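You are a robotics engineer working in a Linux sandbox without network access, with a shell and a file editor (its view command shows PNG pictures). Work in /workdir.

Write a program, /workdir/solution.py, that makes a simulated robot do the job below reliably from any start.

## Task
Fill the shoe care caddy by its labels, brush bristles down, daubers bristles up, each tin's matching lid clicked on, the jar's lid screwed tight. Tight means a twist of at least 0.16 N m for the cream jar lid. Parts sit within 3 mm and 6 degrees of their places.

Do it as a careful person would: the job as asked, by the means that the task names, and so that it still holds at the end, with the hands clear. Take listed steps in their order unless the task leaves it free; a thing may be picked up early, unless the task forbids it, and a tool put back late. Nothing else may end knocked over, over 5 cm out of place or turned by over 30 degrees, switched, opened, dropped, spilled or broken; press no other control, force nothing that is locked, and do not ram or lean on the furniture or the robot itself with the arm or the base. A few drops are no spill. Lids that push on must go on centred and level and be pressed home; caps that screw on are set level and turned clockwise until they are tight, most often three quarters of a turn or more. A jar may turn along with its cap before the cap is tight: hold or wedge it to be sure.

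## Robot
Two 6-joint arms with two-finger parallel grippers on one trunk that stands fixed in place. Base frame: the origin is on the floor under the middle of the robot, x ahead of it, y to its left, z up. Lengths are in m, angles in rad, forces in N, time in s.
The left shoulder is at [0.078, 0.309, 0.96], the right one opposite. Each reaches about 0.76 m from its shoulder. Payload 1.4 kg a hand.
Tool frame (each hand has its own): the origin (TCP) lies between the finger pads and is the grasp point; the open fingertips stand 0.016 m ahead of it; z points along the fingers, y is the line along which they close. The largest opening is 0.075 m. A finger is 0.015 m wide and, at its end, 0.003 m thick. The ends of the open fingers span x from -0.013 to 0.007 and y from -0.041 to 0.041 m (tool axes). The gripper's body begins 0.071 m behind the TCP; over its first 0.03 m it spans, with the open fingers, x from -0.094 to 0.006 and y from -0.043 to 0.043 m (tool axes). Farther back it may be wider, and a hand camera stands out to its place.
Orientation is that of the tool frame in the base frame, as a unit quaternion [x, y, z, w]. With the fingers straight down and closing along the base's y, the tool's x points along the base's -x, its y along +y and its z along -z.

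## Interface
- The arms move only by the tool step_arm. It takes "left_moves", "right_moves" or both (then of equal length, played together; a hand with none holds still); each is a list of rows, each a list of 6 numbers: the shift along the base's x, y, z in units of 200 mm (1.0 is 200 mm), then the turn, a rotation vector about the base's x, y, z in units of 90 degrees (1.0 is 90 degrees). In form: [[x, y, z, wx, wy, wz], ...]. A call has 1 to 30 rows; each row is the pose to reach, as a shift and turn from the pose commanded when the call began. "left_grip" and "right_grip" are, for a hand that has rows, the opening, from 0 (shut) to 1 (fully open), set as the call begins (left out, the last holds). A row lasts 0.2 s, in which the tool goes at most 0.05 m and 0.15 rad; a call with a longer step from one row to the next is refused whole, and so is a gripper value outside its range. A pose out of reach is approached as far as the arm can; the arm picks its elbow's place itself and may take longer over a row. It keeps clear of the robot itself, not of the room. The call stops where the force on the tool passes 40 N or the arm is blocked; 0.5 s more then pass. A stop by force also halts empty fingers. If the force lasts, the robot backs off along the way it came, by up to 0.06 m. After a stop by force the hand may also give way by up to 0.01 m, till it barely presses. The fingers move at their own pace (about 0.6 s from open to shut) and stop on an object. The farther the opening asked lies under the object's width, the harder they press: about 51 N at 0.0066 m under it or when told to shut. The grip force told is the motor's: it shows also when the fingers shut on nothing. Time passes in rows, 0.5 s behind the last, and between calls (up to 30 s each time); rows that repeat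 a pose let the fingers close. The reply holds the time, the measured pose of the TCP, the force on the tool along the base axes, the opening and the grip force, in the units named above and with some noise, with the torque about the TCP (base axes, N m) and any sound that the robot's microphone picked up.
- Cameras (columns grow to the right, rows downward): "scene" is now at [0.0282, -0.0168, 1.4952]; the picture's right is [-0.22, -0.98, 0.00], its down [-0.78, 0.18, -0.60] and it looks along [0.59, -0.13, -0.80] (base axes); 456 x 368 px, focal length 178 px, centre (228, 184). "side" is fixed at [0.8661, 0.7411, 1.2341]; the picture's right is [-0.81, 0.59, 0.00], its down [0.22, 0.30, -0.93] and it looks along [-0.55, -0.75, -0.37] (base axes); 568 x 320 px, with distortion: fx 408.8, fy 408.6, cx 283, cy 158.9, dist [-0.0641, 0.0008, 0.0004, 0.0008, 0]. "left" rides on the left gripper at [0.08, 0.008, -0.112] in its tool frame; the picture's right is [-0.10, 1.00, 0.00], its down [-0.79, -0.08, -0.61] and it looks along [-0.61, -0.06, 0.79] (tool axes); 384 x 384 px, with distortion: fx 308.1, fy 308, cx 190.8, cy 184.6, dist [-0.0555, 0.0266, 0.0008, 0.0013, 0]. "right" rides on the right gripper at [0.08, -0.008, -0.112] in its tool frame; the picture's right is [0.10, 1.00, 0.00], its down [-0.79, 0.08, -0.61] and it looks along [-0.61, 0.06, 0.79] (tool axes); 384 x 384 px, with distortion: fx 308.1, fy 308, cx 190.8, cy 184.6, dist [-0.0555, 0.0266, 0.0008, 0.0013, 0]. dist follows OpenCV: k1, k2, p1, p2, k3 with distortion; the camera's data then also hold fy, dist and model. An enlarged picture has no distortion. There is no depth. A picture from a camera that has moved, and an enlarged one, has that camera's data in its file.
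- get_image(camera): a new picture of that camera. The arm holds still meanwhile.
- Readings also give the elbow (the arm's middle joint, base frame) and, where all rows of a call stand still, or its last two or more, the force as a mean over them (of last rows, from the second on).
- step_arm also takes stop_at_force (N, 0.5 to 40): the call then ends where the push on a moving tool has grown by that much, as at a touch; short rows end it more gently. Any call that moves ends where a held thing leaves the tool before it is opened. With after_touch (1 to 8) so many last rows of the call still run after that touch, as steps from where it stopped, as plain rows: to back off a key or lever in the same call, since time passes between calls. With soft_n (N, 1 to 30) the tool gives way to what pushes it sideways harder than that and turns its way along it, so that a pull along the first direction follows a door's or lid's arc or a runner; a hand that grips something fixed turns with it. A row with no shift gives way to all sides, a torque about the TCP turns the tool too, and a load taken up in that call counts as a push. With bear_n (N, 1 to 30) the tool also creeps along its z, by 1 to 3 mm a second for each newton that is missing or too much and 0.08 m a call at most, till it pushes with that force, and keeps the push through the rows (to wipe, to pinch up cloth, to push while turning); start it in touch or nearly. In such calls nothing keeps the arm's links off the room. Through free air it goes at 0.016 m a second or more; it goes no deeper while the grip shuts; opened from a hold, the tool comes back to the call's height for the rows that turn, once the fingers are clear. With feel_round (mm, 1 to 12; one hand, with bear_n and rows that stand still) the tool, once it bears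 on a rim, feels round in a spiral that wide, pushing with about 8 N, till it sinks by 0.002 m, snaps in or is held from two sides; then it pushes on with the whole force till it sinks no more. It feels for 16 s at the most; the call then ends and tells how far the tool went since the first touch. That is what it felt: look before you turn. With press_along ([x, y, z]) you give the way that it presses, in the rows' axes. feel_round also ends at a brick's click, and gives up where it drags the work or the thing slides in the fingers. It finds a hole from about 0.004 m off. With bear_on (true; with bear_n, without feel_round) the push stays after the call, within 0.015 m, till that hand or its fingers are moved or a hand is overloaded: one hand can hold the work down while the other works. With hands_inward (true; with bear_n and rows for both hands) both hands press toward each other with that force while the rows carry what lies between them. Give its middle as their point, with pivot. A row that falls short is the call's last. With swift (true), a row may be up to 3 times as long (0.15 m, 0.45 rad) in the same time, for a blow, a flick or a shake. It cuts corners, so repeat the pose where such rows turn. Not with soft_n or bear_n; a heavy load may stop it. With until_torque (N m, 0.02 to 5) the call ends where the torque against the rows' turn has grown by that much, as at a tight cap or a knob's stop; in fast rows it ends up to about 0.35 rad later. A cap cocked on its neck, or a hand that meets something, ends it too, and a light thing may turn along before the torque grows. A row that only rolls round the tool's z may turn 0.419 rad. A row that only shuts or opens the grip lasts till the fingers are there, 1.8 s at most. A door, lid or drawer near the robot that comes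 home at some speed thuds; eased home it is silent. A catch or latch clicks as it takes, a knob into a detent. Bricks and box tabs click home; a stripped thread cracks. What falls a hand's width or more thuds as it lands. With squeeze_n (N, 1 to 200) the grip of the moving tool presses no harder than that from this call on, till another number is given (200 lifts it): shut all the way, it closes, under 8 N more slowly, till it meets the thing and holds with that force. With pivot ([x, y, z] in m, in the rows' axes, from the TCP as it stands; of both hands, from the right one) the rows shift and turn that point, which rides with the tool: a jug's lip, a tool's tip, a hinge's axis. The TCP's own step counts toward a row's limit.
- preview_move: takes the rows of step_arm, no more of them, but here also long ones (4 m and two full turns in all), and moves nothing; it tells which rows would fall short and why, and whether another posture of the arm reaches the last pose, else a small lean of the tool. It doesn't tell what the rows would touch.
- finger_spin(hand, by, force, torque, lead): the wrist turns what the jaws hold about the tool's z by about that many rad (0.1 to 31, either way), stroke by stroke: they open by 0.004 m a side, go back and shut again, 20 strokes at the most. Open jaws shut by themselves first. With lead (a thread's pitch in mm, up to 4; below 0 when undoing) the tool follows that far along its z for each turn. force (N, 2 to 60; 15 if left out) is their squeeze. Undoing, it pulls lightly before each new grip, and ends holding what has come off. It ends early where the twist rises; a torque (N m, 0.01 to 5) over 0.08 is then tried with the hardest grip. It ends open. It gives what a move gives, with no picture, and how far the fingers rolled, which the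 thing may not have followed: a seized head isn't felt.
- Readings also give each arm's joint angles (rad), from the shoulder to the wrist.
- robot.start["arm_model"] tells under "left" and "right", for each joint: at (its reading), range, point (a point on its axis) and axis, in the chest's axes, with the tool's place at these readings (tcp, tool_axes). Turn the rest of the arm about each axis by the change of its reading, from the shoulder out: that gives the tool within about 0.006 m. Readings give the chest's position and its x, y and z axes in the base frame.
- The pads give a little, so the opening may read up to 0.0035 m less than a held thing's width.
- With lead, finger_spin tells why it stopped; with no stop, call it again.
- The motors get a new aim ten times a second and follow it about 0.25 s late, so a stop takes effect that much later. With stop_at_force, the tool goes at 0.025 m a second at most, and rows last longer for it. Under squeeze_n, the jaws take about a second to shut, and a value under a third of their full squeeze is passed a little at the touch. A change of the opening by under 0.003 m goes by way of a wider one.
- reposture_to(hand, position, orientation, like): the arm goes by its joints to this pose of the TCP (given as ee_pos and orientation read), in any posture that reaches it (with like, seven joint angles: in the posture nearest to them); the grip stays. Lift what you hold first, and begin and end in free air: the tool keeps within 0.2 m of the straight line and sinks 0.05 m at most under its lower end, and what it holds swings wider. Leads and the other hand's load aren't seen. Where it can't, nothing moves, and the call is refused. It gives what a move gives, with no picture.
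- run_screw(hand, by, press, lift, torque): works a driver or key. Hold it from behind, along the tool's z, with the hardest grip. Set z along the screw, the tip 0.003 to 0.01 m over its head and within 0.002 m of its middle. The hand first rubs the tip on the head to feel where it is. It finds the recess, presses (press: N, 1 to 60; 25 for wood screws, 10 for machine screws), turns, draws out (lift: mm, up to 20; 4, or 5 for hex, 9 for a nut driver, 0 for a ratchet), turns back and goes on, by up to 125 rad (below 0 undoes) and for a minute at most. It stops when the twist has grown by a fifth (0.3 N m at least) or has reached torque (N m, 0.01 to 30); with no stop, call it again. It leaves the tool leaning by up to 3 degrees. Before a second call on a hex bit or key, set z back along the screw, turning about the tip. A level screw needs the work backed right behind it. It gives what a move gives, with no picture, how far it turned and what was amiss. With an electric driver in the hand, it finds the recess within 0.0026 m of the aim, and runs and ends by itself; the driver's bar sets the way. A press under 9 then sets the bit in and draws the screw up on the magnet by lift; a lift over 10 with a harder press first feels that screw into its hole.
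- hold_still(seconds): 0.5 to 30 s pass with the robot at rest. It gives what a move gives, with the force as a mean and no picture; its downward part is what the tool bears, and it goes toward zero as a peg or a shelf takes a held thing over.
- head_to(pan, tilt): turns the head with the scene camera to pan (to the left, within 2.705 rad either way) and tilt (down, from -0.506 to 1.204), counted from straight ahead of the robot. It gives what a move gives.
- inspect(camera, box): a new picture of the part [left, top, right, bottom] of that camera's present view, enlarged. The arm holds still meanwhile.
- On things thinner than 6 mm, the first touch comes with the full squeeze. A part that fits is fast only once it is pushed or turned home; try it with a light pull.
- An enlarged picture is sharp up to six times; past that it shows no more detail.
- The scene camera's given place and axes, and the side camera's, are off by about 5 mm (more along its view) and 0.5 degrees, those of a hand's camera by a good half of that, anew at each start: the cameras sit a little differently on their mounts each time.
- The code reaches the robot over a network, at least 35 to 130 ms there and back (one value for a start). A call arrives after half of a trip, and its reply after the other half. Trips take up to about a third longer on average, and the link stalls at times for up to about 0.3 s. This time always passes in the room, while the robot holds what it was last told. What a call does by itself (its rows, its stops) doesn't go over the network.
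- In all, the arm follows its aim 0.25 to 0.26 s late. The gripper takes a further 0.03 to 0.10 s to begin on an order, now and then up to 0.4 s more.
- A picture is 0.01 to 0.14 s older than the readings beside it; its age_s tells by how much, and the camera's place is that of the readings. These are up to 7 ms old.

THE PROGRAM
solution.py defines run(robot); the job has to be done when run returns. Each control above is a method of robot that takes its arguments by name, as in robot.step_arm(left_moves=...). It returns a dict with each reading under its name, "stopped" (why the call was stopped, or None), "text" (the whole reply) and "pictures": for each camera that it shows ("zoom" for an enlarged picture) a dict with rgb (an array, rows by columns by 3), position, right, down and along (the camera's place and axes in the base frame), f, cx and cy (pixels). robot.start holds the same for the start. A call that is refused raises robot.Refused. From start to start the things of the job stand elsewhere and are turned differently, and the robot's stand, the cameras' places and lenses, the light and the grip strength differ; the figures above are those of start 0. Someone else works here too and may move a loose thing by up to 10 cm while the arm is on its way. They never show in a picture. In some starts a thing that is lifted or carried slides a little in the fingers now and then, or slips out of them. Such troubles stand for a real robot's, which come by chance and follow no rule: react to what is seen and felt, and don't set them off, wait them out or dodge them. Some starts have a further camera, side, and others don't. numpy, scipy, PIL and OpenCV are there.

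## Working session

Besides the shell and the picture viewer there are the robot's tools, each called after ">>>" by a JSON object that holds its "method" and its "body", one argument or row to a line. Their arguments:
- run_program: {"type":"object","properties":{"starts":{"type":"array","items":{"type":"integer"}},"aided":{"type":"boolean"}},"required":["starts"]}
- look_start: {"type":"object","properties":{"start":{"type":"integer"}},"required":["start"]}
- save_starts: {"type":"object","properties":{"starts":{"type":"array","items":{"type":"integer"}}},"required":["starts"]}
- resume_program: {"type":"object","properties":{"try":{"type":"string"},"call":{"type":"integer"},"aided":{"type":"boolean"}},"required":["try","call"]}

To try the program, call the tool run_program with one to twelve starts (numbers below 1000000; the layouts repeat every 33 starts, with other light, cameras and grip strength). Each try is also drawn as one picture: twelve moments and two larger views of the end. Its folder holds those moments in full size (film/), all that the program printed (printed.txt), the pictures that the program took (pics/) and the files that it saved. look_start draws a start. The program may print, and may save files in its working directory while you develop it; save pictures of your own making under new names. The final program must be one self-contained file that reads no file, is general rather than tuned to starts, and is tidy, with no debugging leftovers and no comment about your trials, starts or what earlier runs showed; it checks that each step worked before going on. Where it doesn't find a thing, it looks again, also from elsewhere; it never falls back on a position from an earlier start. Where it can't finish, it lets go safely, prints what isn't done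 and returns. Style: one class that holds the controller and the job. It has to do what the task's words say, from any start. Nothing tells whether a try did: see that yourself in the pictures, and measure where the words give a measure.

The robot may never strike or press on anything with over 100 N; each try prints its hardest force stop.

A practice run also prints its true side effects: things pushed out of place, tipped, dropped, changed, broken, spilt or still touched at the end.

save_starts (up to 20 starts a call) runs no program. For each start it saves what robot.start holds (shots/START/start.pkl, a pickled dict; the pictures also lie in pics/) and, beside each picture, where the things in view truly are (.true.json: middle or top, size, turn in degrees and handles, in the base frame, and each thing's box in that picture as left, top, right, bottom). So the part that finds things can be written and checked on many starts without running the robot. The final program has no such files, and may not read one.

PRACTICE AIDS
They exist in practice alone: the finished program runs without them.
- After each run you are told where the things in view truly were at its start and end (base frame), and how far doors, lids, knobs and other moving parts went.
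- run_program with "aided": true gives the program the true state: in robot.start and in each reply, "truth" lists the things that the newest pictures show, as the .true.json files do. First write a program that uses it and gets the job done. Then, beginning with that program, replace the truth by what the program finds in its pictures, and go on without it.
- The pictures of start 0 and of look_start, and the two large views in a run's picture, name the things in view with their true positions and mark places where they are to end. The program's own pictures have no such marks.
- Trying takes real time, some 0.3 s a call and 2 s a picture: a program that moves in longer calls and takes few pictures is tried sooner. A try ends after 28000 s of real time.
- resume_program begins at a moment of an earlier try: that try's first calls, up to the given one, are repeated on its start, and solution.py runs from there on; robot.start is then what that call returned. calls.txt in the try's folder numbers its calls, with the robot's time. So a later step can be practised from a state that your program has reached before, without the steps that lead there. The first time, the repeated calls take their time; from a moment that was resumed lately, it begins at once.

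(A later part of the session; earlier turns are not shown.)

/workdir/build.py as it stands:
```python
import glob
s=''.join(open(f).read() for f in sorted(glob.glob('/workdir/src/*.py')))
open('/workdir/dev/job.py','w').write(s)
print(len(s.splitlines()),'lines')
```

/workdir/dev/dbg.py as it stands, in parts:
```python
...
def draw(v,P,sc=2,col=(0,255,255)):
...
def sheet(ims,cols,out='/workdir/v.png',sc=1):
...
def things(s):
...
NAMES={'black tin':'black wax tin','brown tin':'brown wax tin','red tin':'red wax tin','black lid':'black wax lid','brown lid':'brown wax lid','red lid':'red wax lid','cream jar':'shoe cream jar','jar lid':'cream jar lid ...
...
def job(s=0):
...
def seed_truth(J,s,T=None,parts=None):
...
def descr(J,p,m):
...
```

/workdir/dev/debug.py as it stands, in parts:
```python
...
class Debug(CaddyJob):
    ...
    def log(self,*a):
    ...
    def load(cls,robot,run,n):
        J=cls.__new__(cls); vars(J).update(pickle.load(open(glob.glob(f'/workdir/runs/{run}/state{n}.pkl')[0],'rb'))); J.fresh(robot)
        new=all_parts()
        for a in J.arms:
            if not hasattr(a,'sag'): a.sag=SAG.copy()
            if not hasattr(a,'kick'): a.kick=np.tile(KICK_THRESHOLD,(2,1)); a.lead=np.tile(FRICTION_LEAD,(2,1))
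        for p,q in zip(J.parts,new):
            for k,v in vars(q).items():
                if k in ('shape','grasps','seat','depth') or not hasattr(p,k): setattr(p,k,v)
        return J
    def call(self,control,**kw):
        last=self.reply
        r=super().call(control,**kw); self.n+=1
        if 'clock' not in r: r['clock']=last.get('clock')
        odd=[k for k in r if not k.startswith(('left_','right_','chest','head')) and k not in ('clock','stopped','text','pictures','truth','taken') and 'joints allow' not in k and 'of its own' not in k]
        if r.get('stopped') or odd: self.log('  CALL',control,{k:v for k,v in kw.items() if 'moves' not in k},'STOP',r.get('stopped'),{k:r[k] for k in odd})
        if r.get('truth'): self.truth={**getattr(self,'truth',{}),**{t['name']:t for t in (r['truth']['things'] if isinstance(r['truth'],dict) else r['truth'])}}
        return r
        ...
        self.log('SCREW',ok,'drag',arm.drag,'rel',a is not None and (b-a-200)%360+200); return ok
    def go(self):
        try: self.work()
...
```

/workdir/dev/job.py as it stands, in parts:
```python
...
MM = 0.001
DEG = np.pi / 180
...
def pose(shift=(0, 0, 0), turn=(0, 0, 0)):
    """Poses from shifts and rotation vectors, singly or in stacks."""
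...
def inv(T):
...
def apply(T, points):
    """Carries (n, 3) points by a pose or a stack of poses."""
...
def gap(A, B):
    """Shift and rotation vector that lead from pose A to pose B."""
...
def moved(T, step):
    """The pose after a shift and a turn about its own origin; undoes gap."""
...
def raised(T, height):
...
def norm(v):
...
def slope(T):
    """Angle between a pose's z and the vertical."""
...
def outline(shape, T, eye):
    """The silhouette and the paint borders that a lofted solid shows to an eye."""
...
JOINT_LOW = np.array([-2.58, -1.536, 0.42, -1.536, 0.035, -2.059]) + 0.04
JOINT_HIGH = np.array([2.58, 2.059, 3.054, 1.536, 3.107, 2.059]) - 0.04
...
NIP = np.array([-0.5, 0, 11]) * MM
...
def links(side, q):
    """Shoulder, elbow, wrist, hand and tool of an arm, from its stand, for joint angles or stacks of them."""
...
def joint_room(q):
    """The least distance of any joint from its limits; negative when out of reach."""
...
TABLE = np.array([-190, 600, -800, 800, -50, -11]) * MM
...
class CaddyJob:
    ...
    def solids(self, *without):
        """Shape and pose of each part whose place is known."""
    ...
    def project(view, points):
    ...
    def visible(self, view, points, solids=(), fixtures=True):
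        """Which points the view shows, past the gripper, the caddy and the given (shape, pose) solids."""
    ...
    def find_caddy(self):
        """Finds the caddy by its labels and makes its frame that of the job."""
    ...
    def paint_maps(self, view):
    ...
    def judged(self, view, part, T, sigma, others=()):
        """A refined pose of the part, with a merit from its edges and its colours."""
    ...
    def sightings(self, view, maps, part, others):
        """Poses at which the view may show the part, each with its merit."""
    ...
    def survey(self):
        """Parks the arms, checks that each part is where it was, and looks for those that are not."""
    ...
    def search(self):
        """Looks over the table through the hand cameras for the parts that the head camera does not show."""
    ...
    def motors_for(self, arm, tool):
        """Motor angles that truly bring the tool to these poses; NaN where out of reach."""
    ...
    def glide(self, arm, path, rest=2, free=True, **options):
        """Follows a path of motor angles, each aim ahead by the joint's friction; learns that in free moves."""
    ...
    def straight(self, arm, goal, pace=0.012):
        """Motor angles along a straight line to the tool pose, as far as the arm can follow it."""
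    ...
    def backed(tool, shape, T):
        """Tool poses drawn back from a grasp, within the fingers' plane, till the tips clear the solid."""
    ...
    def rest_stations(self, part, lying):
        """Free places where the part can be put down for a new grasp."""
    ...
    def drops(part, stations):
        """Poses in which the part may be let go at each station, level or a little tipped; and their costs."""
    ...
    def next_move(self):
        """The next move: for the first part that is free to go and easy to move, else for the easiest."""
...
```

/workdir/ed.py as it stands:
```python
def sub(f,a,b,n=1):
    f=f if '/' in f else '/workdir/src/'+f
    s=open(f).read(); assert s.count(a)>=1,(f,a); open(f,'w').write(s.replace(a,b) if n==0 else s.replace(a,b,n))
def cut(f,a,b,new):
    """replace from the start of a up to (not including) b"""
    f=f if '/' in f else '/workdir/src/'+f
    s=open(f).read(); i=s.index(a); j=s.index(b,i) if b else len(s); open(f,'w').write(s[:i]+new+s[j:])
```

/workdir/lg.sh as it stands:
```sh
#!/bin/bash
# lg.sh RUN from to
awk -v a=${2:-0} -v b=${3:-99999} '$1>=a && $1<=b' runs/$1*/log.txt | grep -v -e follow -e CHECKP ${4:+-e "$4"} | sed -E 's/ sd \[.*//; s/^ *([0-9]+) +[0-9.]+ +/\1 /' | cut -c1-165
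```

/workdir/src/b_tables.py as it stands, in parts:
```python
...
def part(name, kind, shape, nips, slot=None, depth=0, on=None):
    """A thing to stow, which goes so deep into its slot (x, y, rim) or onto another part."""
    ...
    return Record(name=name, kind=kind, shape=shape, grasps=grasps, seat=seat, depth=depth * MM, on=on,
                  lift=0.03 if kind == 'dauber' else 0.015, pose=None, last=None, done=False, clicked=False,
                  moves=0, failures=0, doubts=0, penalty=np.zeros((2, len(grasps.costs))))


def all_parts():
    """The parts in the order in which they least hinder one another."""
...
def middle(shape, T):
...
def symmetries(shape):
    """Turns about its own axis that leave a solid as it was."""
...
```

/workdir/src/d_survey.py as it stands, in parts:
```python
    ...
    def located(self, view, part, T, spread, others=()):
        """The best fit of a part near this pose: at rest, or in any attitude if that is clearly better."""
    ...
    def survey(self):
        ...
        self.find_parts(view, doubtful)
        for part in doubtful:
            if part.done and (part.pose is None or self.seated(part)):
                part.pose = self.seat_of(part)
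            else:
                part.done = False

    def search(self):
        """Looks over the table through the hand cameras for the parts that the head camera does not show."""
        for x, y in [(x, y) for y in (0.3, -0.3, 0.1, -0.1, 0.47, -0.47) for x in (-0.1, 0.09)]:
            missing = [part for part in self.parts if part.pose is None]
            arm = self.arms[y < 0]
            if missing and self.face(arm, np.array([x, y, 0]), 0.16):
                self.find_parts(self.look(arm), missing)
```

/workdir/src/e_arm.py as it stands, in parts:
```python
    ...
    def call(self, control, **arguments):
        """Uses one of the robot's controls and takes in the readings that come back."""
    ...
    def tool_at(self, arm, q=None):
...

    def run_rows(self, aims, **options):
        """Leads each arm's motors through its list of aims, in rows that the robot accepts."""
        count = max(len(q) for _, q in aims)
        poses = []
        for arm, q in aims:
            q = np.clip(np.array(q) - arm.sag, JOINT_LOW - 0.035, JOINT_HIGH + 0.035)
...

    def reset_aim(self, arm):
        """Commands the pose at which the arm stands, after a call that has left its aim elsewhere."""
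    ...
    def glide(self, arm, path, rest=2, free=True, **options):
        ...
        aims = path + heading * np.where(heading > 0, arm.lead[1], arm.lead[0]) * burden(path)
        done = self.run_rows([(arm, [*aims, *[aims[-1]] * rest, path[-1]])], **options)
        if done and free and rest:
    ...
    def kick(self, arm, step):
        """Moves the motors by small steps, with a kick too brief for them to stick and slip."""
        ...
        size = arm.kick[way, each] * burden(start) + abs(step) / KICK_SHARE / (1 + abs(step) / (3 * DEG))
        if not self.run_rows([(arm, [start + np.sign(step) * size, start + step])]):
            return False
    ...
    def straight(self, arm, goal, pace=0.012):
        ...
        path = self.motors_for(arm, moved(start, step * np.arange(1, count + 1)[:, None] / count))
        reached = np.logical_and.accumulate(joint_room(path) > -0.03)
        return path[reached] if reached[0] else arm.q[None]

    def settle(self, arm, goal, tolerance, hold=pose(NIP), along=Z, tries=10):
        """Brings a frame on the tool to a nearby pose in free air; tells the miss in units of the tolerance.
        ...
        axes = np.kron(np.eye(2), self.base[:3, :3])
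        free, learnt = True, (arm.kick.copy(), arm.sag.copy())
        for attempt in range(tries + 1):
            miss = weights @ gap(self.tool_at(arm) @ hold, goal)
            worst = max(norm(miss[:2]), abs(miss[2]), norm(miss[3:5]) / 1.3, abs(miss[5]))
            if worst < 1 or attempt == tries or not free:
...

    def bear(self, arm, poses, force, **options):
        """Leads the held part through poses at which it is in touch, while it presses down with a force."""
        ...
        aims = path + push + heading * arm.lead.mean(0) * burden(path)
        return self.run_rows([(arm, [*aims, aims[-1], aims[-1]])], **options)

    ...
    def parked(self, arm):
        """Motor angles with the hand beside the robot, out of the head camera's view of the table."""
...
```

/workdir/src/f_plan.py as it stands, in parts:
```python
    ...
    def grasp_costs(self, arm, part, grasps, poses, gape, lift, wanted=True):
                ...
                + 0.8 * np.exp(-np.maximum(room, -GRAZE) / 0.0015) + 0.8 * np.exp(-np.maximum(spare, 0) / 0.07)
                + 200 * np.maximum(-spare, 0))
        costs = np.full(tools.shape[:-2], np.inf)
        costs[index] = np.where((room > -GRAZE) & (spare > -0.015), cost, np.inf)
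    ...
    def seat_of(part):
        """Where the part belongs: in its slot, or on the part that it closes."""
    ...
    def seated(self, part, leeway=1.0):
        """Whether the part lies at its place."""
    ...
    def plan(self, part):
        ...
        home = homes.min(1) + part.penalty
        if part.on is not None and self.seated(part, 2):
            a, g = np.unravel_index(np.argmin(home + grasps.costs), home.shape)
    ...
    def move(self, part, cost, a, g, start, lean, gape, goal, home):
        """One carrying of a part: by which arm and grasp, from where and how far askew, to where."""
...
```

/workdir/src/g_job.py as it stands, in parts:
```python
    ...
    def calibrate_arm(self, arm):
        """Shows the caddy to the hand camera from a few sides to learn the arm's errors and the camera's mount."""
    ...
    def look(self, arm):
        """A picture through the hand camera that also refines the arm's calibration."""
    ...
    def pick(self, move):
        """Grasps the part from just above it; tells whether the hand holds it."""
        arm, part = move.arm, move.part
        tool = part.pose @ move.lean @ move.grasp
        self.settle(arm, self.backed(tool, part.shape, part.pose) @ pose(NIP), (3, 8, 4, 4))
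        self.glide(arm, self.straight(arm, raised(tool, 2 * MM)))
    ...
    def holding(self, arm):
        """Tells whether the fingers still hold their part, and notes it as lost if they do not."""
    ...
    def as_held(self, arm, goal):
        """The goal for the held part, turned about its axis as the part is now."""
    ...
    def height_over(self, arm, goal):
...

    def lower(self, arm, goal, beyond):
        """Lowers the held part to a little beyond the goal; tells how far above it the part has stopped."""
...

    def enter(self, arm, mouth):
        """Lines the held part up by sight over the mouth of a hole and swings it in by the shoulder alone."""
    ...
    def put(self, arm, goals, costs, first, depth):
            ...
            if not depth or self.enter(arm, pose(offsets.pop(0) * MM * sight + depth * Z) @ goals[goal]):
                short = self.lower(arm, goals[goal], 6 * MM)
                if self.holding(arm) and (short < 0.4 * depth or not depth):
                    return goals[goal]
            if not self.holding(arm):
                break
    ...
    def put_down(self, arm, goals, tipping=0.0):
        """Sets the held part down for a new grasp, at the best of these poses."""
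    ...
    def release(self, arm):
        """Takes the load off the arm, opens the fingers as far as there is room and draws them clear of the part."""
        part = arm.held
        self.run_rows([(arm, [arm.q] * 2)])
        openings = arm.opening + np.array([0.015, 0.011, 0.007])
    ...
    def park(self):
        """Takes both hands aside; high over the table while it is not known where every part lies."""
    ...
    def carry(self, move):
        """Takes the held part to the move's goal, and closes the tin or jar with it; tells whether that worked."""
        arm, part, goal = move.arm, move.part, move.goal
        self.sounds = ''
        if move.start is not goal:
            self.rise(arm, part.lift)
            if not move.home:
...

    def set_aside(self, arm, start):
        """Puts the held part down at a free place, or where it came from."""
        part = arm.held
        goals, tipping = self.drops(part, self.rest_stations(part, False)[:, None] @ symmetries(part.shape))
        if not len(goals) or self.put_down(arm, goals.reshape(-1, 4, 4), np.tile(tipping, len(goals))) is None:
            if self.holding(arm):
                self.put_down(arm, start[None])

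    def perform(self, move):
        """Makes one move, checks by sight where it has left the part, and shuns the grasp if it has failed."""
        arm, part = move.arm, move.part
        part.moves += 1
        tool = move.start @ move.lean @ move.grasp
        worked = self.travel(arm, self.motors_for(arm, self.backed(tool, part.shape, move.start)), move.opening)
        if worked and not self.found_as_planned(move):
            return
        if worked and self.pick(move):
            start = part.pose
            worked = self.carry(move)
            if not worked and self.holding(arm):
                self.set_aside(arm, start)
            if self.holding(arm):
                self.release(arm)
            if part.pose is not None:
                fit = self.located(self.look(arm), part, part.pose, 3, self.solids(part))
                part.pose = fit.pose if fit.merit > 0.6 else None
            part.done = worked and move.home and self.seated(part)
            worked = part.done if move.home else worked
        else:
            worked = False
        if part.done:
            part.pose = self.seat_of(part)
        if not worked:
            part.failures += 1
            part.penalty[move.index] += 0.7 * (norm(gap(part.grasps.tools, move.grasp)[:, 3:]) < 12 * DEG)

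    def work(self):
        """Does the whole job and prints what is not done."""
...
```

```bash
cd /workdir && cat > dev/t20.py <<'E'
from debug import *
class R: start=None
J=Debug.load(R(),sys.argv[1],int(sys.argv[2]))
m=J.next_move(); print(m.part.name,descr(J,m.part,m))
tool=m.start@m.lean@m.grasp
for T in (tool,J.backed(tool,m.part.shape,m.start)): print(J.motors_for(m.arm,T)/DEG, joint_room(J.motors_for(m.arm,T))/DEG)
print(JOINT_LOW/DEG,JOINT_HIGH/DEG)
E
cd /tmp && mkdir -p tt_start36 && cd tt_start36 && python /workdir/dev/t20.py 036_start36 361; cat /workdir/runs/036_start36/calls.txt | head -3; ls /workdir/runs/036_start36 | head -30
```

```text
cream jar rH0.7@40
[53.48 71.9  38.73 25.   84.11 -5.91] 12.372773091800005
[53.28 63.2  46.65 25.89 83.98 -6.06] 20.29597628997555
[-145.53  -85.71   26.36  -85.71    4.3  -115.68] [145.53 115.68 172.69  85.71 175.73 115.68]
1 4.3 s step_arm
2 8.4 s step_arm
3 9.7 s head_to
calls.txt
film
film.png
kicks.txt
log.txt
pics
printed.txt
solution.py
state128.pkl
state161.pkl
state179.pkl
state210.pkl
state24.pkl
state242.pkl
state264.pkl
state296.pkl
state331.pkl
state361.pkl
state384.pkl
state424.pkl
state450.pkl
state536.pkl
state545.pkl
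state670.pkl
state68.pkl
views
```

```bash
cd /workdir && python - <<'E'
from ed import *
sub('b_tables.py',"done=False, clicked=False,","placed=False, done=False,")
cut('d_survey.py',"        for part in doubtful:\n            if part.done and","    def search",'''        for part in doubtful:
            if part.done and part.pose is None:
                part.pose = self.seat_of(part)
            self.take_stock(part)

    def take_stock(self, part):
        """A part is done once the hand has felt it go home and a picture shows it there."""
        part.done = part.placed and self.seated(part)
        if part.done:
            part.pose = self.seat_of(part)

''')
sub('f_plan.py',"if part.on is not None and self.seated(part, 2):","if part.on is not None and self.seated(part, 2) and (part.kind == 'cap' or part.failures % 2):")
cut('g_job.py',"    def lower(","    def enter(",'''    def lower(self, arm, goal):
        """Lowers the held part in steps till it rests on something; tells how far above the goal that is."""
        height = self.height_over(arm, goal)
        while True:
            aim = height - 9 * MM if height > 12 * MM else -6 * MM
            self.glide(arm, self.straight(arm, raised(self.as_held(arm, goal), aim) @ inv(arm.hold), 0.005), free=False)
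            before, height = height, self.height_over(arm, goal)
            if aim < 0 or height > before - 3 * MM:
                return height

''')
sub('g_job.py','''                short = self.lower(arm, goals[goal], 6 * MM)
                if self.holding(arm) and (short < 0.4 * depth or not depth):
                    return goals[goal]
''','''                short = self.lower(arm, goals[goal])
                if self.holding(arm) and (short < max(0.4 * depth, depth - 0.013) or not depth):
                    return goals[goal]
            if 'snap' in self.sounds and self.holding(arm):
                return goals[goal]
''')
cut('g_job.py',"        if worked and self.pick(move):","        if not worked:",'''        if worked and self.pick(move):
            start = part.pose
            worked = self.carry(move)
            if not worked and self.holding(arm):
                self.set_aside(arm, start)
            if self.holding(arm):
                self.release(arm)
            part.placed = worked and move.home
            if part.kind == 'lid' and 'snap' in self.sounds:
                part.placed, part.pose = True, self.seat_of(part)
            elif part.pose is not None:
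                fit = self.located(self.look(arm), part, part.pose, 3, self.solids(part))
                part.pose = fit.pose if fit.merit > 0.6 else None
            self.take_stock(part)
            worked = part.done if move.home else worked
        else:
            worked = False
''')
sub('dev/debug.py',"""        if r.get('stopped') or odd:""","""        if getattr(self,'verbose',0): self.log('TEXT',control,[k+':'+str(r[k])[:150] for k in r if 'joints allow' in k or 'of its own' in k],[a.q/DEG for a in self.arms][self.verbose-1])
        if r.get('stopped') or odd:""")
E
python build.py
cat > solution.py <<'E'
import sys; sys.path.insert(0,'/workdir/dev')
from debug import *
def run(robot):
    J=Debug.load(robot,'036_start36',361); J.verbose=2
    for p in J.parts: p.placed=p.done
    J.perform(J.next_move())
E
```

```text
1752 lines
```

>>> {"method": "resume_program", "body": {
  "try": "036_start36",
  "call": 361,
  "aided": true
}}

```text
start 36: the program ran to its end; ended at 660 s after 18 calls; force stops 0; side effects: caddy board is still touched; picture: runs/038_start36/film.png
truly, at the start (base frame, m): black wax tin middle [0.316, 0.099, 0.775], turned -11.0 degrees; brown wax tin middle [0.364, 0.274, 0.771], turned 45.0 degrees; red wax tin middle [0.426, 0.119, 0.775], turned 89.0 degrees; shoe cream jar middle [0.448, 0.233, 0.787], turned -59.0 degrees; horsehair brush middle [0.438, -0.499, 0.779], turned -72.0 degrees; suede block middle [0.255, -0.542, 0.778], turned 139.0 degrees; black dauber middle [0.395, 0.04, 0.811], turned -90.0 degrees; white dauber middle [0.282, 0.033, 0.811], turned 179.0 degrees; black wax lid middle [0.445, -0.385, 0.769], turned -90.0 degrees; brown wax lid middle [0.219, -0.32, 0.765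], turned -163.0 degrees; red wax lid middle [0.345, -0.496, 0.769], turned 35.0 degrees; cream jar lid middle [0.241, 0.271, 0.764], turned -61.0 degrees; shoe care caddy middle [0.385, -0.15, 0.782], turned -90.0 degrees; shoe care work board middle [0.365, -0.15, 0.768], turned -90.0 degrees; loose side post middle [0.661, -0.105, 0.926], turned -112.0 degrees; lower side post middle [0.641, -0.2, 0.832], turned -88.0 degrees
truly, at the end (base frame, m): black wax tin middle [0.348, -0.039, 0.785], turned -100.0 degrees; brown wax tin middle [0.349, -0.113, 0.785], turned -178.0 degrees; red wax tin middle [0.348, -0.187, 0.785], turned 72.0 degrees; shoe cream jar middle [0.448, 0.233, 0.787], turned -59.0 degrees; horsehair brush middle [0.448, -0.069, 0.789], turned 90.0 degrees; suede block middle [0.449, -0.171, 0.788], turned -90.0 degrees; black dauber middle [0.395, 0.04, 0.811], turned -90.0 degrees; white dauber middle [0.282, 0.033, 0.811], turned 179.0 degrees; black wax lid middle [0.348, -0.039, 0.794], turned -46.0 degrees; brown wax lid middle [0.349, -0.113, 0.794], turned -43.0 degrees; red wax lid middle [0.348, -0.187, 0.794], turned 97.0 degrees; cream jar lid middle [0.24, 0.271, 0.764], turned -61.0 degrees; spare rack shelf middle [0.64, 0.212, 0.758], turned -94.0 degrees; lower side post middle [0.634, 0.042, 0.832], turned -88.0 degrees; shoe care work board middle [0.365, -0.15, 0.768], turned -90.0 degrees; shoe care caddy middle [0.385, -0.15, 0.782], turned -90.0 degrees
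truly, parts that move: spray trigger turns from 0 (shut) to 20 (open) degrees: -0 at the start, -0 to -0 on the way, -0 at the end
```

```bash
cd /workdir && cut -c1-260 runs/038_start36/log.txt; python - <<'E'
import sys; sys.path.insert(0,'/workdir/dev')
from dbg import *
ims=sorted(glob.glob('/workdir/runs/038_start36/film/*')); print(ims[-6:])
E
```

```text
 361  627.4 PLAN cream jar rH0.7@40 0.5s
 361  627.4 CHECKPOINT 361 MOVE cream jar rH0.7@40
 362  634.9 TEXT step_arm ["right joints allow a turn about the tool's z of:[2.094, -1.92]"] [21.6  39.68 52.01 55.68 85.   -5.13]
 363  638.1 TEXT step_arm ["right joints allow a turn about the tool's z of:[2.094, -1.92]"] [53.19 51.6  37.67 46.37 83.85 -6.07]
 364  640.3 TEXT step_arm ["right joints allow a turn about the tool's z of:[2.094, -1.92]"] [53.2  62.9  47.75 25.5  83.87 -6.02]
 364  640.3  follow right True dq [-0.1 -0.3  1.1 -0.4 -0.1  0. ]
 365  640.3 TEXT inspect ['0.97 times; it has an f, cx and cy of its own:'] [53.2  62.9  47.75 25.5  83.87 -6.02]
 365  640.3  cal right v57 sup 0.66 n 13 jump [0.0 0.0 0.0 | 0.0 0.0 0.0] sd [0.6 0.7 0.5 | 0.2 0.2 0.2]
 365  640.3  located cream jar merit 1.29 sup 0.59 n 208 [1.3 -1.1 -0.2 | -2.7 1.8 -0.0] (64.6 382.2 -0.4 t2.0)
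 366  642.0 TEXT step_arm ["right joints allow a turn about the tool's z of:[2.094, -1.92]"] [52.65 71.99 28.42 40.26 83.97 -6.33]
 367  642.9 TEXT step_arm ["right joints allow a turn about the tool's z of:[2.094, -1.92]"] [52.51 70.96 29.29 38.31 83.1  -6.31]
 367  642.9  settle 0.9 in 2 miss [2.7 0.2 2.0 | 0.7 0.3 0.1]
 368  644.3 TEXT step_arm ["right joints allow a turn about the tool's z of:[2.094, -1.92]"] [52.73 76.32 23.36 40.76 83.43 -6.18]
 369  645.7 TEXT step_arm ["right joints allow a turn about the tool's z of:[2.094, -1.92]"] [52.7  76.02 21.93 41.22 83.43 -6.11]
 370  647.1 TEXT step_arm ["right joints allow a turn about the tool's z of:[2.094, -1.92]"] [52.7  75.98 22.19 42.03 83.41 -6.09]
 371  648.5 TEXT step_arm ["right joints allow a turn about the tool's z of:[2.094, -1.92]"] [52.67 76.8  23.96 42.2  83.39 -6.13]
 372  649.9 TEXT step_arm ["right joints allow a turn about the tool's z of:[2.094, -1.92]"] [52.71 76.67 23.87 42.28 83.42 -6.12]
 373  651.2 TEXT step_arm ["right joints allow a turn about the tool's z of:[2.094, -1.92]"] [52.74 76.6  24.01 42.23 83.42 -6.1 ]
 374  652.6 TEXT step_arm ["right joints allow a turn about the tool's z of:[2.094, -1.92]"] [52.71 76.26 22.81 42.87 83.39 -6.09]
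 375  654.0 TEXT step_arm ["right joints allow a turn about the tool's z of:[2.094, -1.92]"] [52.66 76.71 23.34 43.16 83.3  -6.11]
 376  655.4 TEXT step_arm ["right joints allow a turn about the tool's z of:[2.094, -1.92]"] [52.62 76.81 24.54 42.99 83.29 -6.11]
 377  656.8 TEXT step_arm ["right joints allow a turn about the tool's z of:[2.094, -1.92]"] [52.62 76.52 23.91 42.97 83.29 -6.1 ]
 378  658.2 TEXT step_arm ["right joints allow a turn about the tool's z of:[2.094, -1.92]"] [52.64 77.25 20.71 44.9  83.32 -6.06]
 378  658.2  settle 18.4 in 10 miss [-9.9 -19.8 16.9 | -2.7 2.7 -0.2]
 379  659.5 TEXT step_arm ["right joints allow a turn about the tool's z of:[2.094, -1.92]"] [52.7  78.13 25.2  44.65 83.34 -6.09]
 379  659.5  pick False
 379  659.5 RESULT cream jar rH0.7@40 FAILED calls 18 (64.6 382.2 -0.4 t2.0) true [ 63. 383.  26.] t0 y-59.0 est-true [ 2.   0.  -0.4]
['/workdir/runs/038_start36/film/06_473s.png', '/workdir/runs/038_start36/film/07_498s.png', '/workdir/runs/038_start36/film/08_556s.png', '/workdir/runs/038_start36/film/09_587s.png', '/workdir/runs/038_start36/film/10_653s.png', '/workdir/runs/038_start36/film/11_660s.png']
```

```bash
cd /workdir && python - <<'E'
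from ed import *
sub('e_arm.py','''        reached = np.logical_and.accumulate(joint_room(path) > -0.03)
        return path[reached] if reached[0] else arm.q[None]
''','''        reached = joint_room(path) > -0.03
        path, reached = path[reached.argmax():], reached[reached.argmax():]
        return path[np.logical_and.accumulate(reached)] if reached[0] else arm.q[None]
''')
sub('e_arm.py','''        free, learnt = True, (arm.kick.copy(), arm.sag.copy())
''','''        free, learnt = True, (arm.kick.copy(), arm.sag.copy())
        if not self.reaches(arm, goal @ inv(hold)):
            tries = min(tries, 2)
''')
sub('e_arm.py','''    def run_rows(''','''    def reaches(self, arm, tool):
        return joint_room(self.motors_for(arm, tool)) > -0.03

    def run_rows(''')
sub('f_plan.py','''                + 200 * np.maximum(-spare, 0))
''','''                + 200 * np.maximum(-spare, 0) + 0.8 * np.exp((np.cos(q[:, 2] - 0.24) - 0.976) / 0.08))
''')
sub('g_job.py','''        tool = part.pose @ move.lean @ move.grasp
        self.settle(arm, self.backed''','''        nip = part.pose @ move.lean @ move.grasp @ pose(NIP)
        to_plan = gap(part.pose, move.start) * (0, 0, 0, 1, 1, 1)
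        tools = moved(nip, np.linspace(0, 1, 4)[:, None] * to_plan * min(1, 5 * DEG / (norm(to_plan) + 1e-9))) @ pose(-NIP)
        tool = tools[np.argmax(np.minimum(joint_room(self.motors_for(arm, tools)), 0.05))]
        if not self.reaches(arm, tool):
            return False
        self.settle(arm, self.backed''')
E
python build.py
cat > solution.py <<'E'
import sys; sys.path.insert(0,'/workdir/dev')
from debug import *
def run(robot):
    J=Debug.load(robot,'036_start36',536)
    for p in J.parts: p.placed=p.done
    J.survey()
    for k in range(4):
        m=J.next_move()
        if not m: break
        J.perform(m); J.survey()
E
```

```text
1763 lines
```

>>> {"method": "resume_program", "body": {
  "try": "036_start36",
  "call": 536,
  "aided": true
}}

```text
start 36: the program ran to its end; ended at 1062 s after 79 calls; force stops 0; side effects: none; picture: runs/039_start36/film.png
truly, at the start (base frame, m): black wax tin middle [0.316, 0.099, 0.775], turned -11.0 degrees; brown wax tin middle [0.364, 0.274, 0.771], turned 45.0 degrees; red wax tin middle [0.426, 0.119, 0.775], turned 89.0 degrees; shoe cream jar middle [0.448, 0.233, 0.787], turned -59.0 degrees; horsehair brush middle [0.438, -0.499, 0.779], turned -72.0 degrees; suede block middle [0.255, -0.542, 0.778], turned 139.0 degrees; black dauber middle [0.395, 0.04, 0.811], turned -90.0 degrees; white dauber middle [0.282, 0.033, 0.811], turned 179.0 degrees; black wax lid middle [0.445, -0.385, 0.769], turned -90.0 degrees; brown wax lid middle [0.219, -0.32, 0.765], turned -163.0 degrees; red wax lid middle [0.345, -0.496, 0.769], turned 35.0 degrees; cream jar lid middle [0.241, 0.271, 0.764], turned -61.0 degrees; shoe care caddy middle [0.385, -0.15, 0.782], turned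 -90.0 degrees; shoe care work board middle [0.365, -0.15, 0.768], turned -90.0 degrees; loose side post middle [0.661, -0.105, 0.926], turned -112.0 degrees; lower side post middle [0.641, -0.2, 0.832], turned -88.0 degrees
truly, at the end (base frame, m): shoe cream jar middle [0.35, -0.26, 0.797], turned -91.0 degrees; horsehair brush middle [0.448, -0.069, 0.789], turned 90.0 degrees; suede block middle [0.449, -0.171, 0.788], turned -90.0 degrees; black dauber middle [0.451, -0.224, 0.821], turned -103.0 degrees; white dauber middle [0.451, -0.274, 0.821], turned 165.0 degrees; black wax lid middle [0.349, -0.039, 0.794], turned -46.0 degrees; brown wax lid middle [0.349, -0.113, 0.794], turned -43.0 degrees; red wax lid middle [0.349, -0.187, 0.794], turned 97.0 degrees; cream jar lid middle [0.35, -0.26, 0.819], turned 44.0 degrees
truly, parts that move: spray trigger turns from 0 (shut) to 20 (open) degrees: -0 at the start, -0 to -0 on the way, -0 at the end
```

```bash
cd /workdir; ./lg.sh 039 0 9999 ' cal '
```

```text
539 PLAN black dauber rH0.0@10 0.2s
543 located black dauber merit 1.20 sup 0.57 n 91 [-0.8 0.6 -0.1 | 0.1 -0.0 0.0] (10.2 190.4 -0.2 t0.4)
546 settle 0.6 in 2 miss [0.4 0.6 0.6 | 0.1 -0.5 0.0]
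547 grip 0.0 -> 23.8 50.0
547 pick True
552 hold black dauber sup 0.55 n 120 change [0.3 1.1 0.0 | -0.8 0.0 0.1] (60.6 -72.3 54.2 t1.0) true [ 62. -73. 103.] t2 y-105.0 est-true [-0.6  0.3  0.2]
555 settle 0.8 in 3 miss [-0.1 0.2 -0.7 | -0.1 0.1 0.8]
557 hold black dauber sup 0.56 n 120 change [-0.0 0.0 0.1 | -0.0 0.0 0.0] (67.1 -73.1 45.8 t0.1) true [ 67. -73.  95.] t1 y-104.0 est-true [ 0.1 -0.  -0.2]
557 settle 1.0 in 0 miss [-0.1 0.4 -0.8 | -0.1 0.1 0.9]
559 settle 0.7 in 2 miss [-0.4 0.2 -0.4 | -0.1 0.1 1.6]
560 enter True [-0.8 -0.0 -2.3 | -0.3 0.9 1.8] F [2.  0.8 1.3]
564 lower stopped -0.2 above (65.9 -73.5 9.8 t0.1) F [2.  0.  4.6] [-0.03  0.05  0.01]
568 grip 38.8 -> 38.7 0.1
570 located black dauber merit 1.19 sup 0.58 n 85 [-0.2 -0.8 -0.5 | -0.2 -0.0 -0.0] (65.6 -74.3 9.7 t0.2)
570 RESULT black dauber rH0.0@10 DONE calls 31 (65.5 -73.8 10.0 t0.0) true [ 66. -74.  60.] t0 y-103.0 est-true [-0.5  0.2 -1. ]
575 PLAN white dauber rH0.1@0 0.2s
579 located white dauber merit 1.30 sup 0.62 n 118 [-0.0 0.1 0.1 | -0.0 -0.0 -0.0] (-103.1 182.9 0.1 t0.4)
582 settle 0.7 in 2 miss [-0.1 0.0 0.8 | 0.0 -0.2 0.0]
583 grip 0.0 -> 23.2 49.9
583 pick True
588 hold white dauber sup 0.63 n 111 change [-0.5 0.6 1.4 | -0.4 0.6 0.0] (62.7 -123.7 53.7 t1.2) true [  63. -124.  104.] t1 y164.0 est-true [ 0.6 -0.2 -1.3]
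593 settle 0.6 in 5 miss [-0.1 0.1 0.4 | 0.2 0.2 0.9]
595 hold white dauber sup 0.63 n 109 change [0.0 0.0 -0.1 | -0.0 -0.0 0.0] (66.8 -123.2 47.1 t0.2) true [  67. -123.   97.] t0 y165.0 est-true [-0.1 -0.3 -0.9]
595 settle 2.0 in 0 miss [-0.5 0.6 0.6 | 0.2 0.1 0.9]
598 settle 0.6 in 3 miss [-0.2 -0.1 0.0 | 0.1 0.0 0.1]
600 hold white dauber sup 0.62 n 109 change [0.0 -0.0 -0.1 | 0.0 -0.0 -0.0] (66.9 -123.8 46.4 t0.0) true [  67. -123.   96.] t0 y165.0 est-true [-0.1 -0.8 -0.6]
600 settle 0.7 in 0 miss [-0.3 -0.0 -0.1 | 0.0 0.0 0.1]
601 enter True [-1.2 0.0 -2.7 | 0.0 1.1 1.2] F [-3.8 -0.3  0.5]
604 lower stopped -0.4 above (66.9 -124.3 9.6 t0.2) F [7.1 0.1 4.7] [-0.07  0.07  0.  ]
608 grip 38.2 -> 38.3 0.1
610 located white dauber merit 1.12 sup 0.53 n 80 [-1.3 -0.1 0.2 | 0.2 0.7 -0.0] (65.3 -124.4 10.1 t0.6)
610 RESULT white dauber rH0.1@0 DONE calls 35 (65.5 -123.8 10.0 t0.0) true [  66. -124.   60.] t0 y165.0 est-true [-0.5  0.2 -1. ]
615 found v85 white dauber m 1.42 (64.8 -124.3 10.2 t1.7) true [  66. -124.   60.] t0 y165.0 est-true [ 0.2 -0.8 -0.8]
```

```bash
cd /workdir && python - <<'E'
from ed import *
sub('e_arm.py','''        count = max(len(q) for _, q in aims)
        poses = []
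''','''        count = max(len(q) for _, q in aims)
        poses = []
''')
cut('e_arm.py',"    def run_rows(","    def reset_aim",'''    def run_rows(self, arm, aims, **options):
        """Leads the motors through a list of aims, in rows that the robot accepts; tells whether all were run."""
        aims = np.array(aims)
        if not np.isfinite(aims).all():
            return False
        aims = np.clip(aims - arm.sag, JOINT_LOW - 0.035, JOINT_HIGH + 0.035)
        poses = np.array([arm.aim, *arm.stand @ links(arm.side, aims)[-1]])
        steps = gap(poses[:-1], poses[1:])
        cuts = np.maximum(norm(steps[:, :3]) / 0.046, norm(steps[:, 3:]) / 0.14).astype(int) + 1
        poses = np.array([moved(poses[k], steps[k] * (i + 1) / n) for k, n in enumerate(cuts) for i in range(n)])
        for first in range(0, len(poses), 30):
            chunk = poses[first:first + 30]
            rows = gap(arm.aim, chunk) / np.repeat([0.2, np.pi / 2], 3)
            reply = self.call('step_arm', **{f'{arm.name}_moves': rows.tolist()}, **options)
            arm.aim = chunk[-1]
            if reply['stopped'] or any('out of reach' in key for key in reply):
                self.reset_aim(arm)
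                return False
        return True

''')
sub('e_arm.py',"self.run_rows([(arm, [*aims, *[aims[-1]] * rest, path[-1]])], **options)","self.run_rows(arm, [*aims, *[aims[-1]] * rest, path[-1]], **options)")
sub('e_arm.py',"self.run_rows([(arm, [start + np.sign(step) * size, start + step])])","self.run_rows(arm, [start + np.sign(step) * size, start + step])")
sub('e_arm.py',"self.run_rows([(arm, [*aims, aims[-1], aims[-1]])], **options)","self.run_rows(arm, [*aims, aims[-1], aims[-1]])")
sub('e_arm.py',"def bear(self, arm, poses, force, **options):","def bear(self, arm, poses, force):")
sub('g_job.py',"self.run_rows([(arm, [arm.q] * 2)])","self.run_rows(arm, [arm.q] * 2)",0)
cut('g_job.py',"    def set_aside","    def perform",'''    def set_aside(self, arm, start):
        """Sets the held part down at a free place, or where it came from, or else right below the hand."""
        part = arm.held
        goals, tipping = self.drops(part, self.rest_stations(part, False)[:, None] @ symmetries(part.shape))
        if len(goals) and self.put_down(arm, goals.reshape(-1, 4, 4), np.tile(tipping, len(goals))) is not None:
            return
        if self.holding(arm) and self.put_down(arm, start[None]) is None and self.holding(arm):
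            self.lower_here(arm)

    def lower_here(self, arm):
        here = self.tool_at(arm) @ arm.hold
        self.lower(arm, raised(here, TABLE[5] - apply(here, arm.held.shape.hull)[:, 2].min()))

''')
cut('g_job.py',"    def work(","def run(robot)",'''    def free_hands(self):
        """Brings the arms to rest after a move has broken off, and sets down what they hold."""
        for arm in self.arms:
            self.reset_aim(arm)
            if self.holding(arm):
                self.lower_here(arm)
                self.release(arm)

    def get_ready(self):
        """Finds the caddy and the parts and calibrates the arms; tells whether the caddy is there."""
        for arm in self.arms:
            self.glide(arm, np.linspace(arm.q, self.parked(arm), 16)[1:])
        if not self.find_caddy():
            return False
        self.survey()
        for arm in self.arms:
            self.calibrate_arm(arm)
        return True

    def stow_all(self):
        """Makes one move after another, with a survey after each, and searches for parts that are missing."""
        while True:
            move = self.next_move()
            if move:
                self.perform(move)
            elif self.searches < 3 and any(part.pose is None for part in self.parts):
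                self.searches += 1
                self.search()
                continue
            else:
                return
            self.survey()

    def work(self):
        """Does the whole job, takes it up anew where a call is refused, and prints what is not done."""
        ready = False
        for attempt in range(5):
            try:
                if attempt:
                    self.free_hands()
                if ready:
                    self.survey()
                ready = ready or self.get_ready()
                if ready:
                    self.stow_all()
                    self.park()
                    break
            except (self.robot.Refused, ValueError, IndexError) as error:
                print(f'A step broke off: {error}')
        left = [part.name for part in self.parts if not part.done]
        print(f'Not done: {", ".join(left)}.' if left else 'The caddy is filled and all lids are on.')


''')
sub('c_aaa.py',"        self.sounds = ''\n","        self.sounds = ''\n        self.searches = 0\n")
sub('dev/debug.py',"""    def go(self):""","""    def free_hands(self):
        self.log('CRASH recover',getattr(self,'trace','')); super().free_hands()
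    def stow_all(self):
        try: super().stow_all()
        except Exception: self.trace=traceback.format_exc(); raise
    def go(self):""")
sub('dev/debug.py',"        new=all_parts()\n","        new=all_parts(); J.searches=getattr(J,'searches',0)\n        for p in J.parts:\n            if not hasattr(p,'placed'): p.placed=p.done\n")
E
python build.py; grep -n "run_rows" src/*.py; cd dev && time python t5.py
```

```text
1790 lines
src/e_arm.py:76:    def run_rows(self, arm, aims, **options):
src/e_arm.py:114:        done = self.run_rows(arm, [*aims, *[aims[-1]] * rest, path[-1]], **options)
src/e_arm.py:126:        if not self.run_rows(arm, [start + np.sign(step) * size, start + step]):
src/e_arm.py:186:        return self.run_rows(arm, [*aims, aims[-1], aims[-1]])
src/g_job.py:172:        self.run_rows(arm, [arm.q] * 2)
src/g_job.py:193:        self.run_rows(arm, [arm.q] * 2)
0 14.0s [0.24 0.23 0.62 0.36]  jar lid e=[-1. -1.  4.] dt=-19 m=1.59;
5 13.9s [0.27 0.3  0.6  0.58]  suede block e=[ 3. -2. -4.] dt=90 m=1.30; black dauber e=[  76. -565.  -40.] dt=90 m=1.06;
8 14.3s [0.29 0.38 0.78 0.43]  suede block e=[ 2.  0. -5.] dt=-19 m=1.49; cream jar e=[ 3.  4. -5.] dt=-16 m=0.80;
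13 13.5s [0.18 0.28 0.61 0.58]  suede block e=[-3. -1.  5.] dt=-1 m=1.51;
7 14.0s [0.13 0.22 0.61 0.35]  MISSING cream jar(0.40)
21 13.3s [0.41 0.45 0.61 0.53]  suede block e=[-2. -2.  5.] dt=0 m=1.23;
22 13.1s [0.41 0.29 0.61 0.39]  suede block e=[ 0. -0. -5.] dt=-22 m=1.38;
19 15.7s [0.2  0.29 0.61 0.7 ]  suede block e=[ 4. -1. -5.] dt=160 m=1.15; jar lid e=[ -6. -10.  16.] dt=58 m=1.44;
33 14.0s [0.3  0.18 0.64 0.29]  jar lid e=[-1. -1.  4.] dt=-19 m=1.53;
34 15.9s [0.26 0.32 0.63 0.43]  suede block e=[ 3. -3. -4.] dt=91 m=1.34; cream jar e=[ 10.   6. -13.] dt=-1 m=0.82;
lowest ['0.8 8 cream jar', '0.82 34 cream jar', '0.88 13 red tin', '0.95 18 cream jar', '1.02 21 black tin', '1.06 5 black dauber', '1.13 7 red tin', '1.15 19 suede block', '1.16 13 brown tin', '1.17 2 black tin']
false ['1.46 1.79 22 red lid', '1.43 1.77 21 red lid', '1.42 1.79 7 red lid', '1.41 1.66 34 brown lid', '1.4 1.81 34 red lid', '1.37 1.76 8 red lid', '1.32 1.75 8 black lid', '1.32 1.75 2 red lid', '1.31 1.71 7 black lid', '1.29 1.71 33 black lid']
real	1m51.418s
user	3m13.721s
sys	0m0.997s
```

```bash
cd /workdir && cat > dev/t21.py <<'E'
# t21.py part:s ... crops of the overview round the true part with the estimate drawn; prints the candidates
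from dbg import *
import os, multiprocessing as mp
os.chdir('/workdir/dev')
def one(a):
    name,s=a.split(':'); s=int(s)
    v=pickle.load(open(f'over/{s}.pkl','rb')); v.image=v.image.astype(np.float32); J=job(s); T=things(s)
    p=[p for p in J.parts if p.name==name][0]; seed_truth(J,s); true=p.pose; p.pose=None
    F=sorted(J.sightings(v,J.paint_maps(v),p,J.solids()),key=lambda f:-f.merit)
    tf=J.judged(v,p,true,[1.5,1.5,1,1,1,2],J.solids()); t=T[NAMES[name]]
    print(a,'true',(middle(p.shape,true)/MM).round(),t['tilt'],'merit at truth %.2f sup %.2f n %d'%(tf.merit,tf.support,tf.count),[('%.2f'%f.merit,(middle(p.shape,f.pose)/MM).round().tolist(),round(slope(f.pose)/DEG)) for f in F[:3]],flush=True)
    c=J.project(v,middle(p.shape,true)).astype(int); out=[]
    for P in (None,true,F[0].pose):
        pts=np.zeros((0,3))
        if P is not None: E=outline(p.shape,P,v.camera[:3,3]); pts=E.points[J.visible(v,E.points,[(p.shape,P)])]
        w=Record(**{**vars(v),'image':np.pad(v.image*v.gain*.9,((60,60),(60,60),(0,0)))[c[1]+15:c[1]+105,c[0]+15:c[0]+105],'centre':v.centre-c+45})
        out.append(draw(w,pts,3))
    return np.vstack(out)
with mp.Pool(2) as P: sheet(P.map(one,sys.argv[1:]),6)
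E
python dev/t21.py 'jar lid:0' 'black dauber:5' 'cream jar:7' 'cream jar:8' 'jar lid:19' 'cream jar:34'
```

```text
jar lid:0 true [-150.  406.    4.] 19 merit at truth 1.70 sup 0.81 n 68 [('1.59', [-151.0, 405.0, 8.0], 0), ('1.39', [-152.0, 405.0, 7.0], 180), ('1.11', [-154.0, 404.0, 12.0], 89)]
black dauber:5 true [-15. 203.  50.] 0 merit at truth 1.19 sup 0.61 n 90 [('0.88', [-55.0, 190.0, 49.0], 1), ('0.53', [61.0, -369.0, 11.0], 87), ('0.46', [-14.0, 177.0, 49.0], 0)]
cream jar:7 true [ 67. 469.  11.] 90 merit at truth 1.03 sup 0.63 n 174 [('0.41', [80.0, 456.0, 12.0], 90), ('0.37', [-145.0, 4.0, 26.0], 0), ('0.37', [-140.0, 36.0, 26.0], 0)]
cream jar:8 true [ 57. 434.  20.] 17 merit at truth 1.16 sup 0.56 n 212 [('0.80', [60.0, 438.0, 15.0], 1), ('0.63', [39.0, 415.0, 12.0], 90), ('0.45', [72.0, 430.0, 15.0], 179)]
jar lid:19 true [-135.  410.    6.] 24 merit at truth 1.62 sup 0.68 n 62 [('1.44', [-141.0, 400.0, 22.0], 82), ('1.34', [-137.0, 409.0, 8.0], 0), ('1.16', [-137.0, 408.0, 7.0], 180)]
cream jar:34 true [ 50. 433.  20.] 18 merit at truth 1.20 sup 0.59 n 210 [('0.82', [60.0, 439.0, 7.0], 17), ('0.58', [31.0, 412.0, 12.0], 90), ('0.56', [-36.0, 222.0, 26.0], 0)]
```

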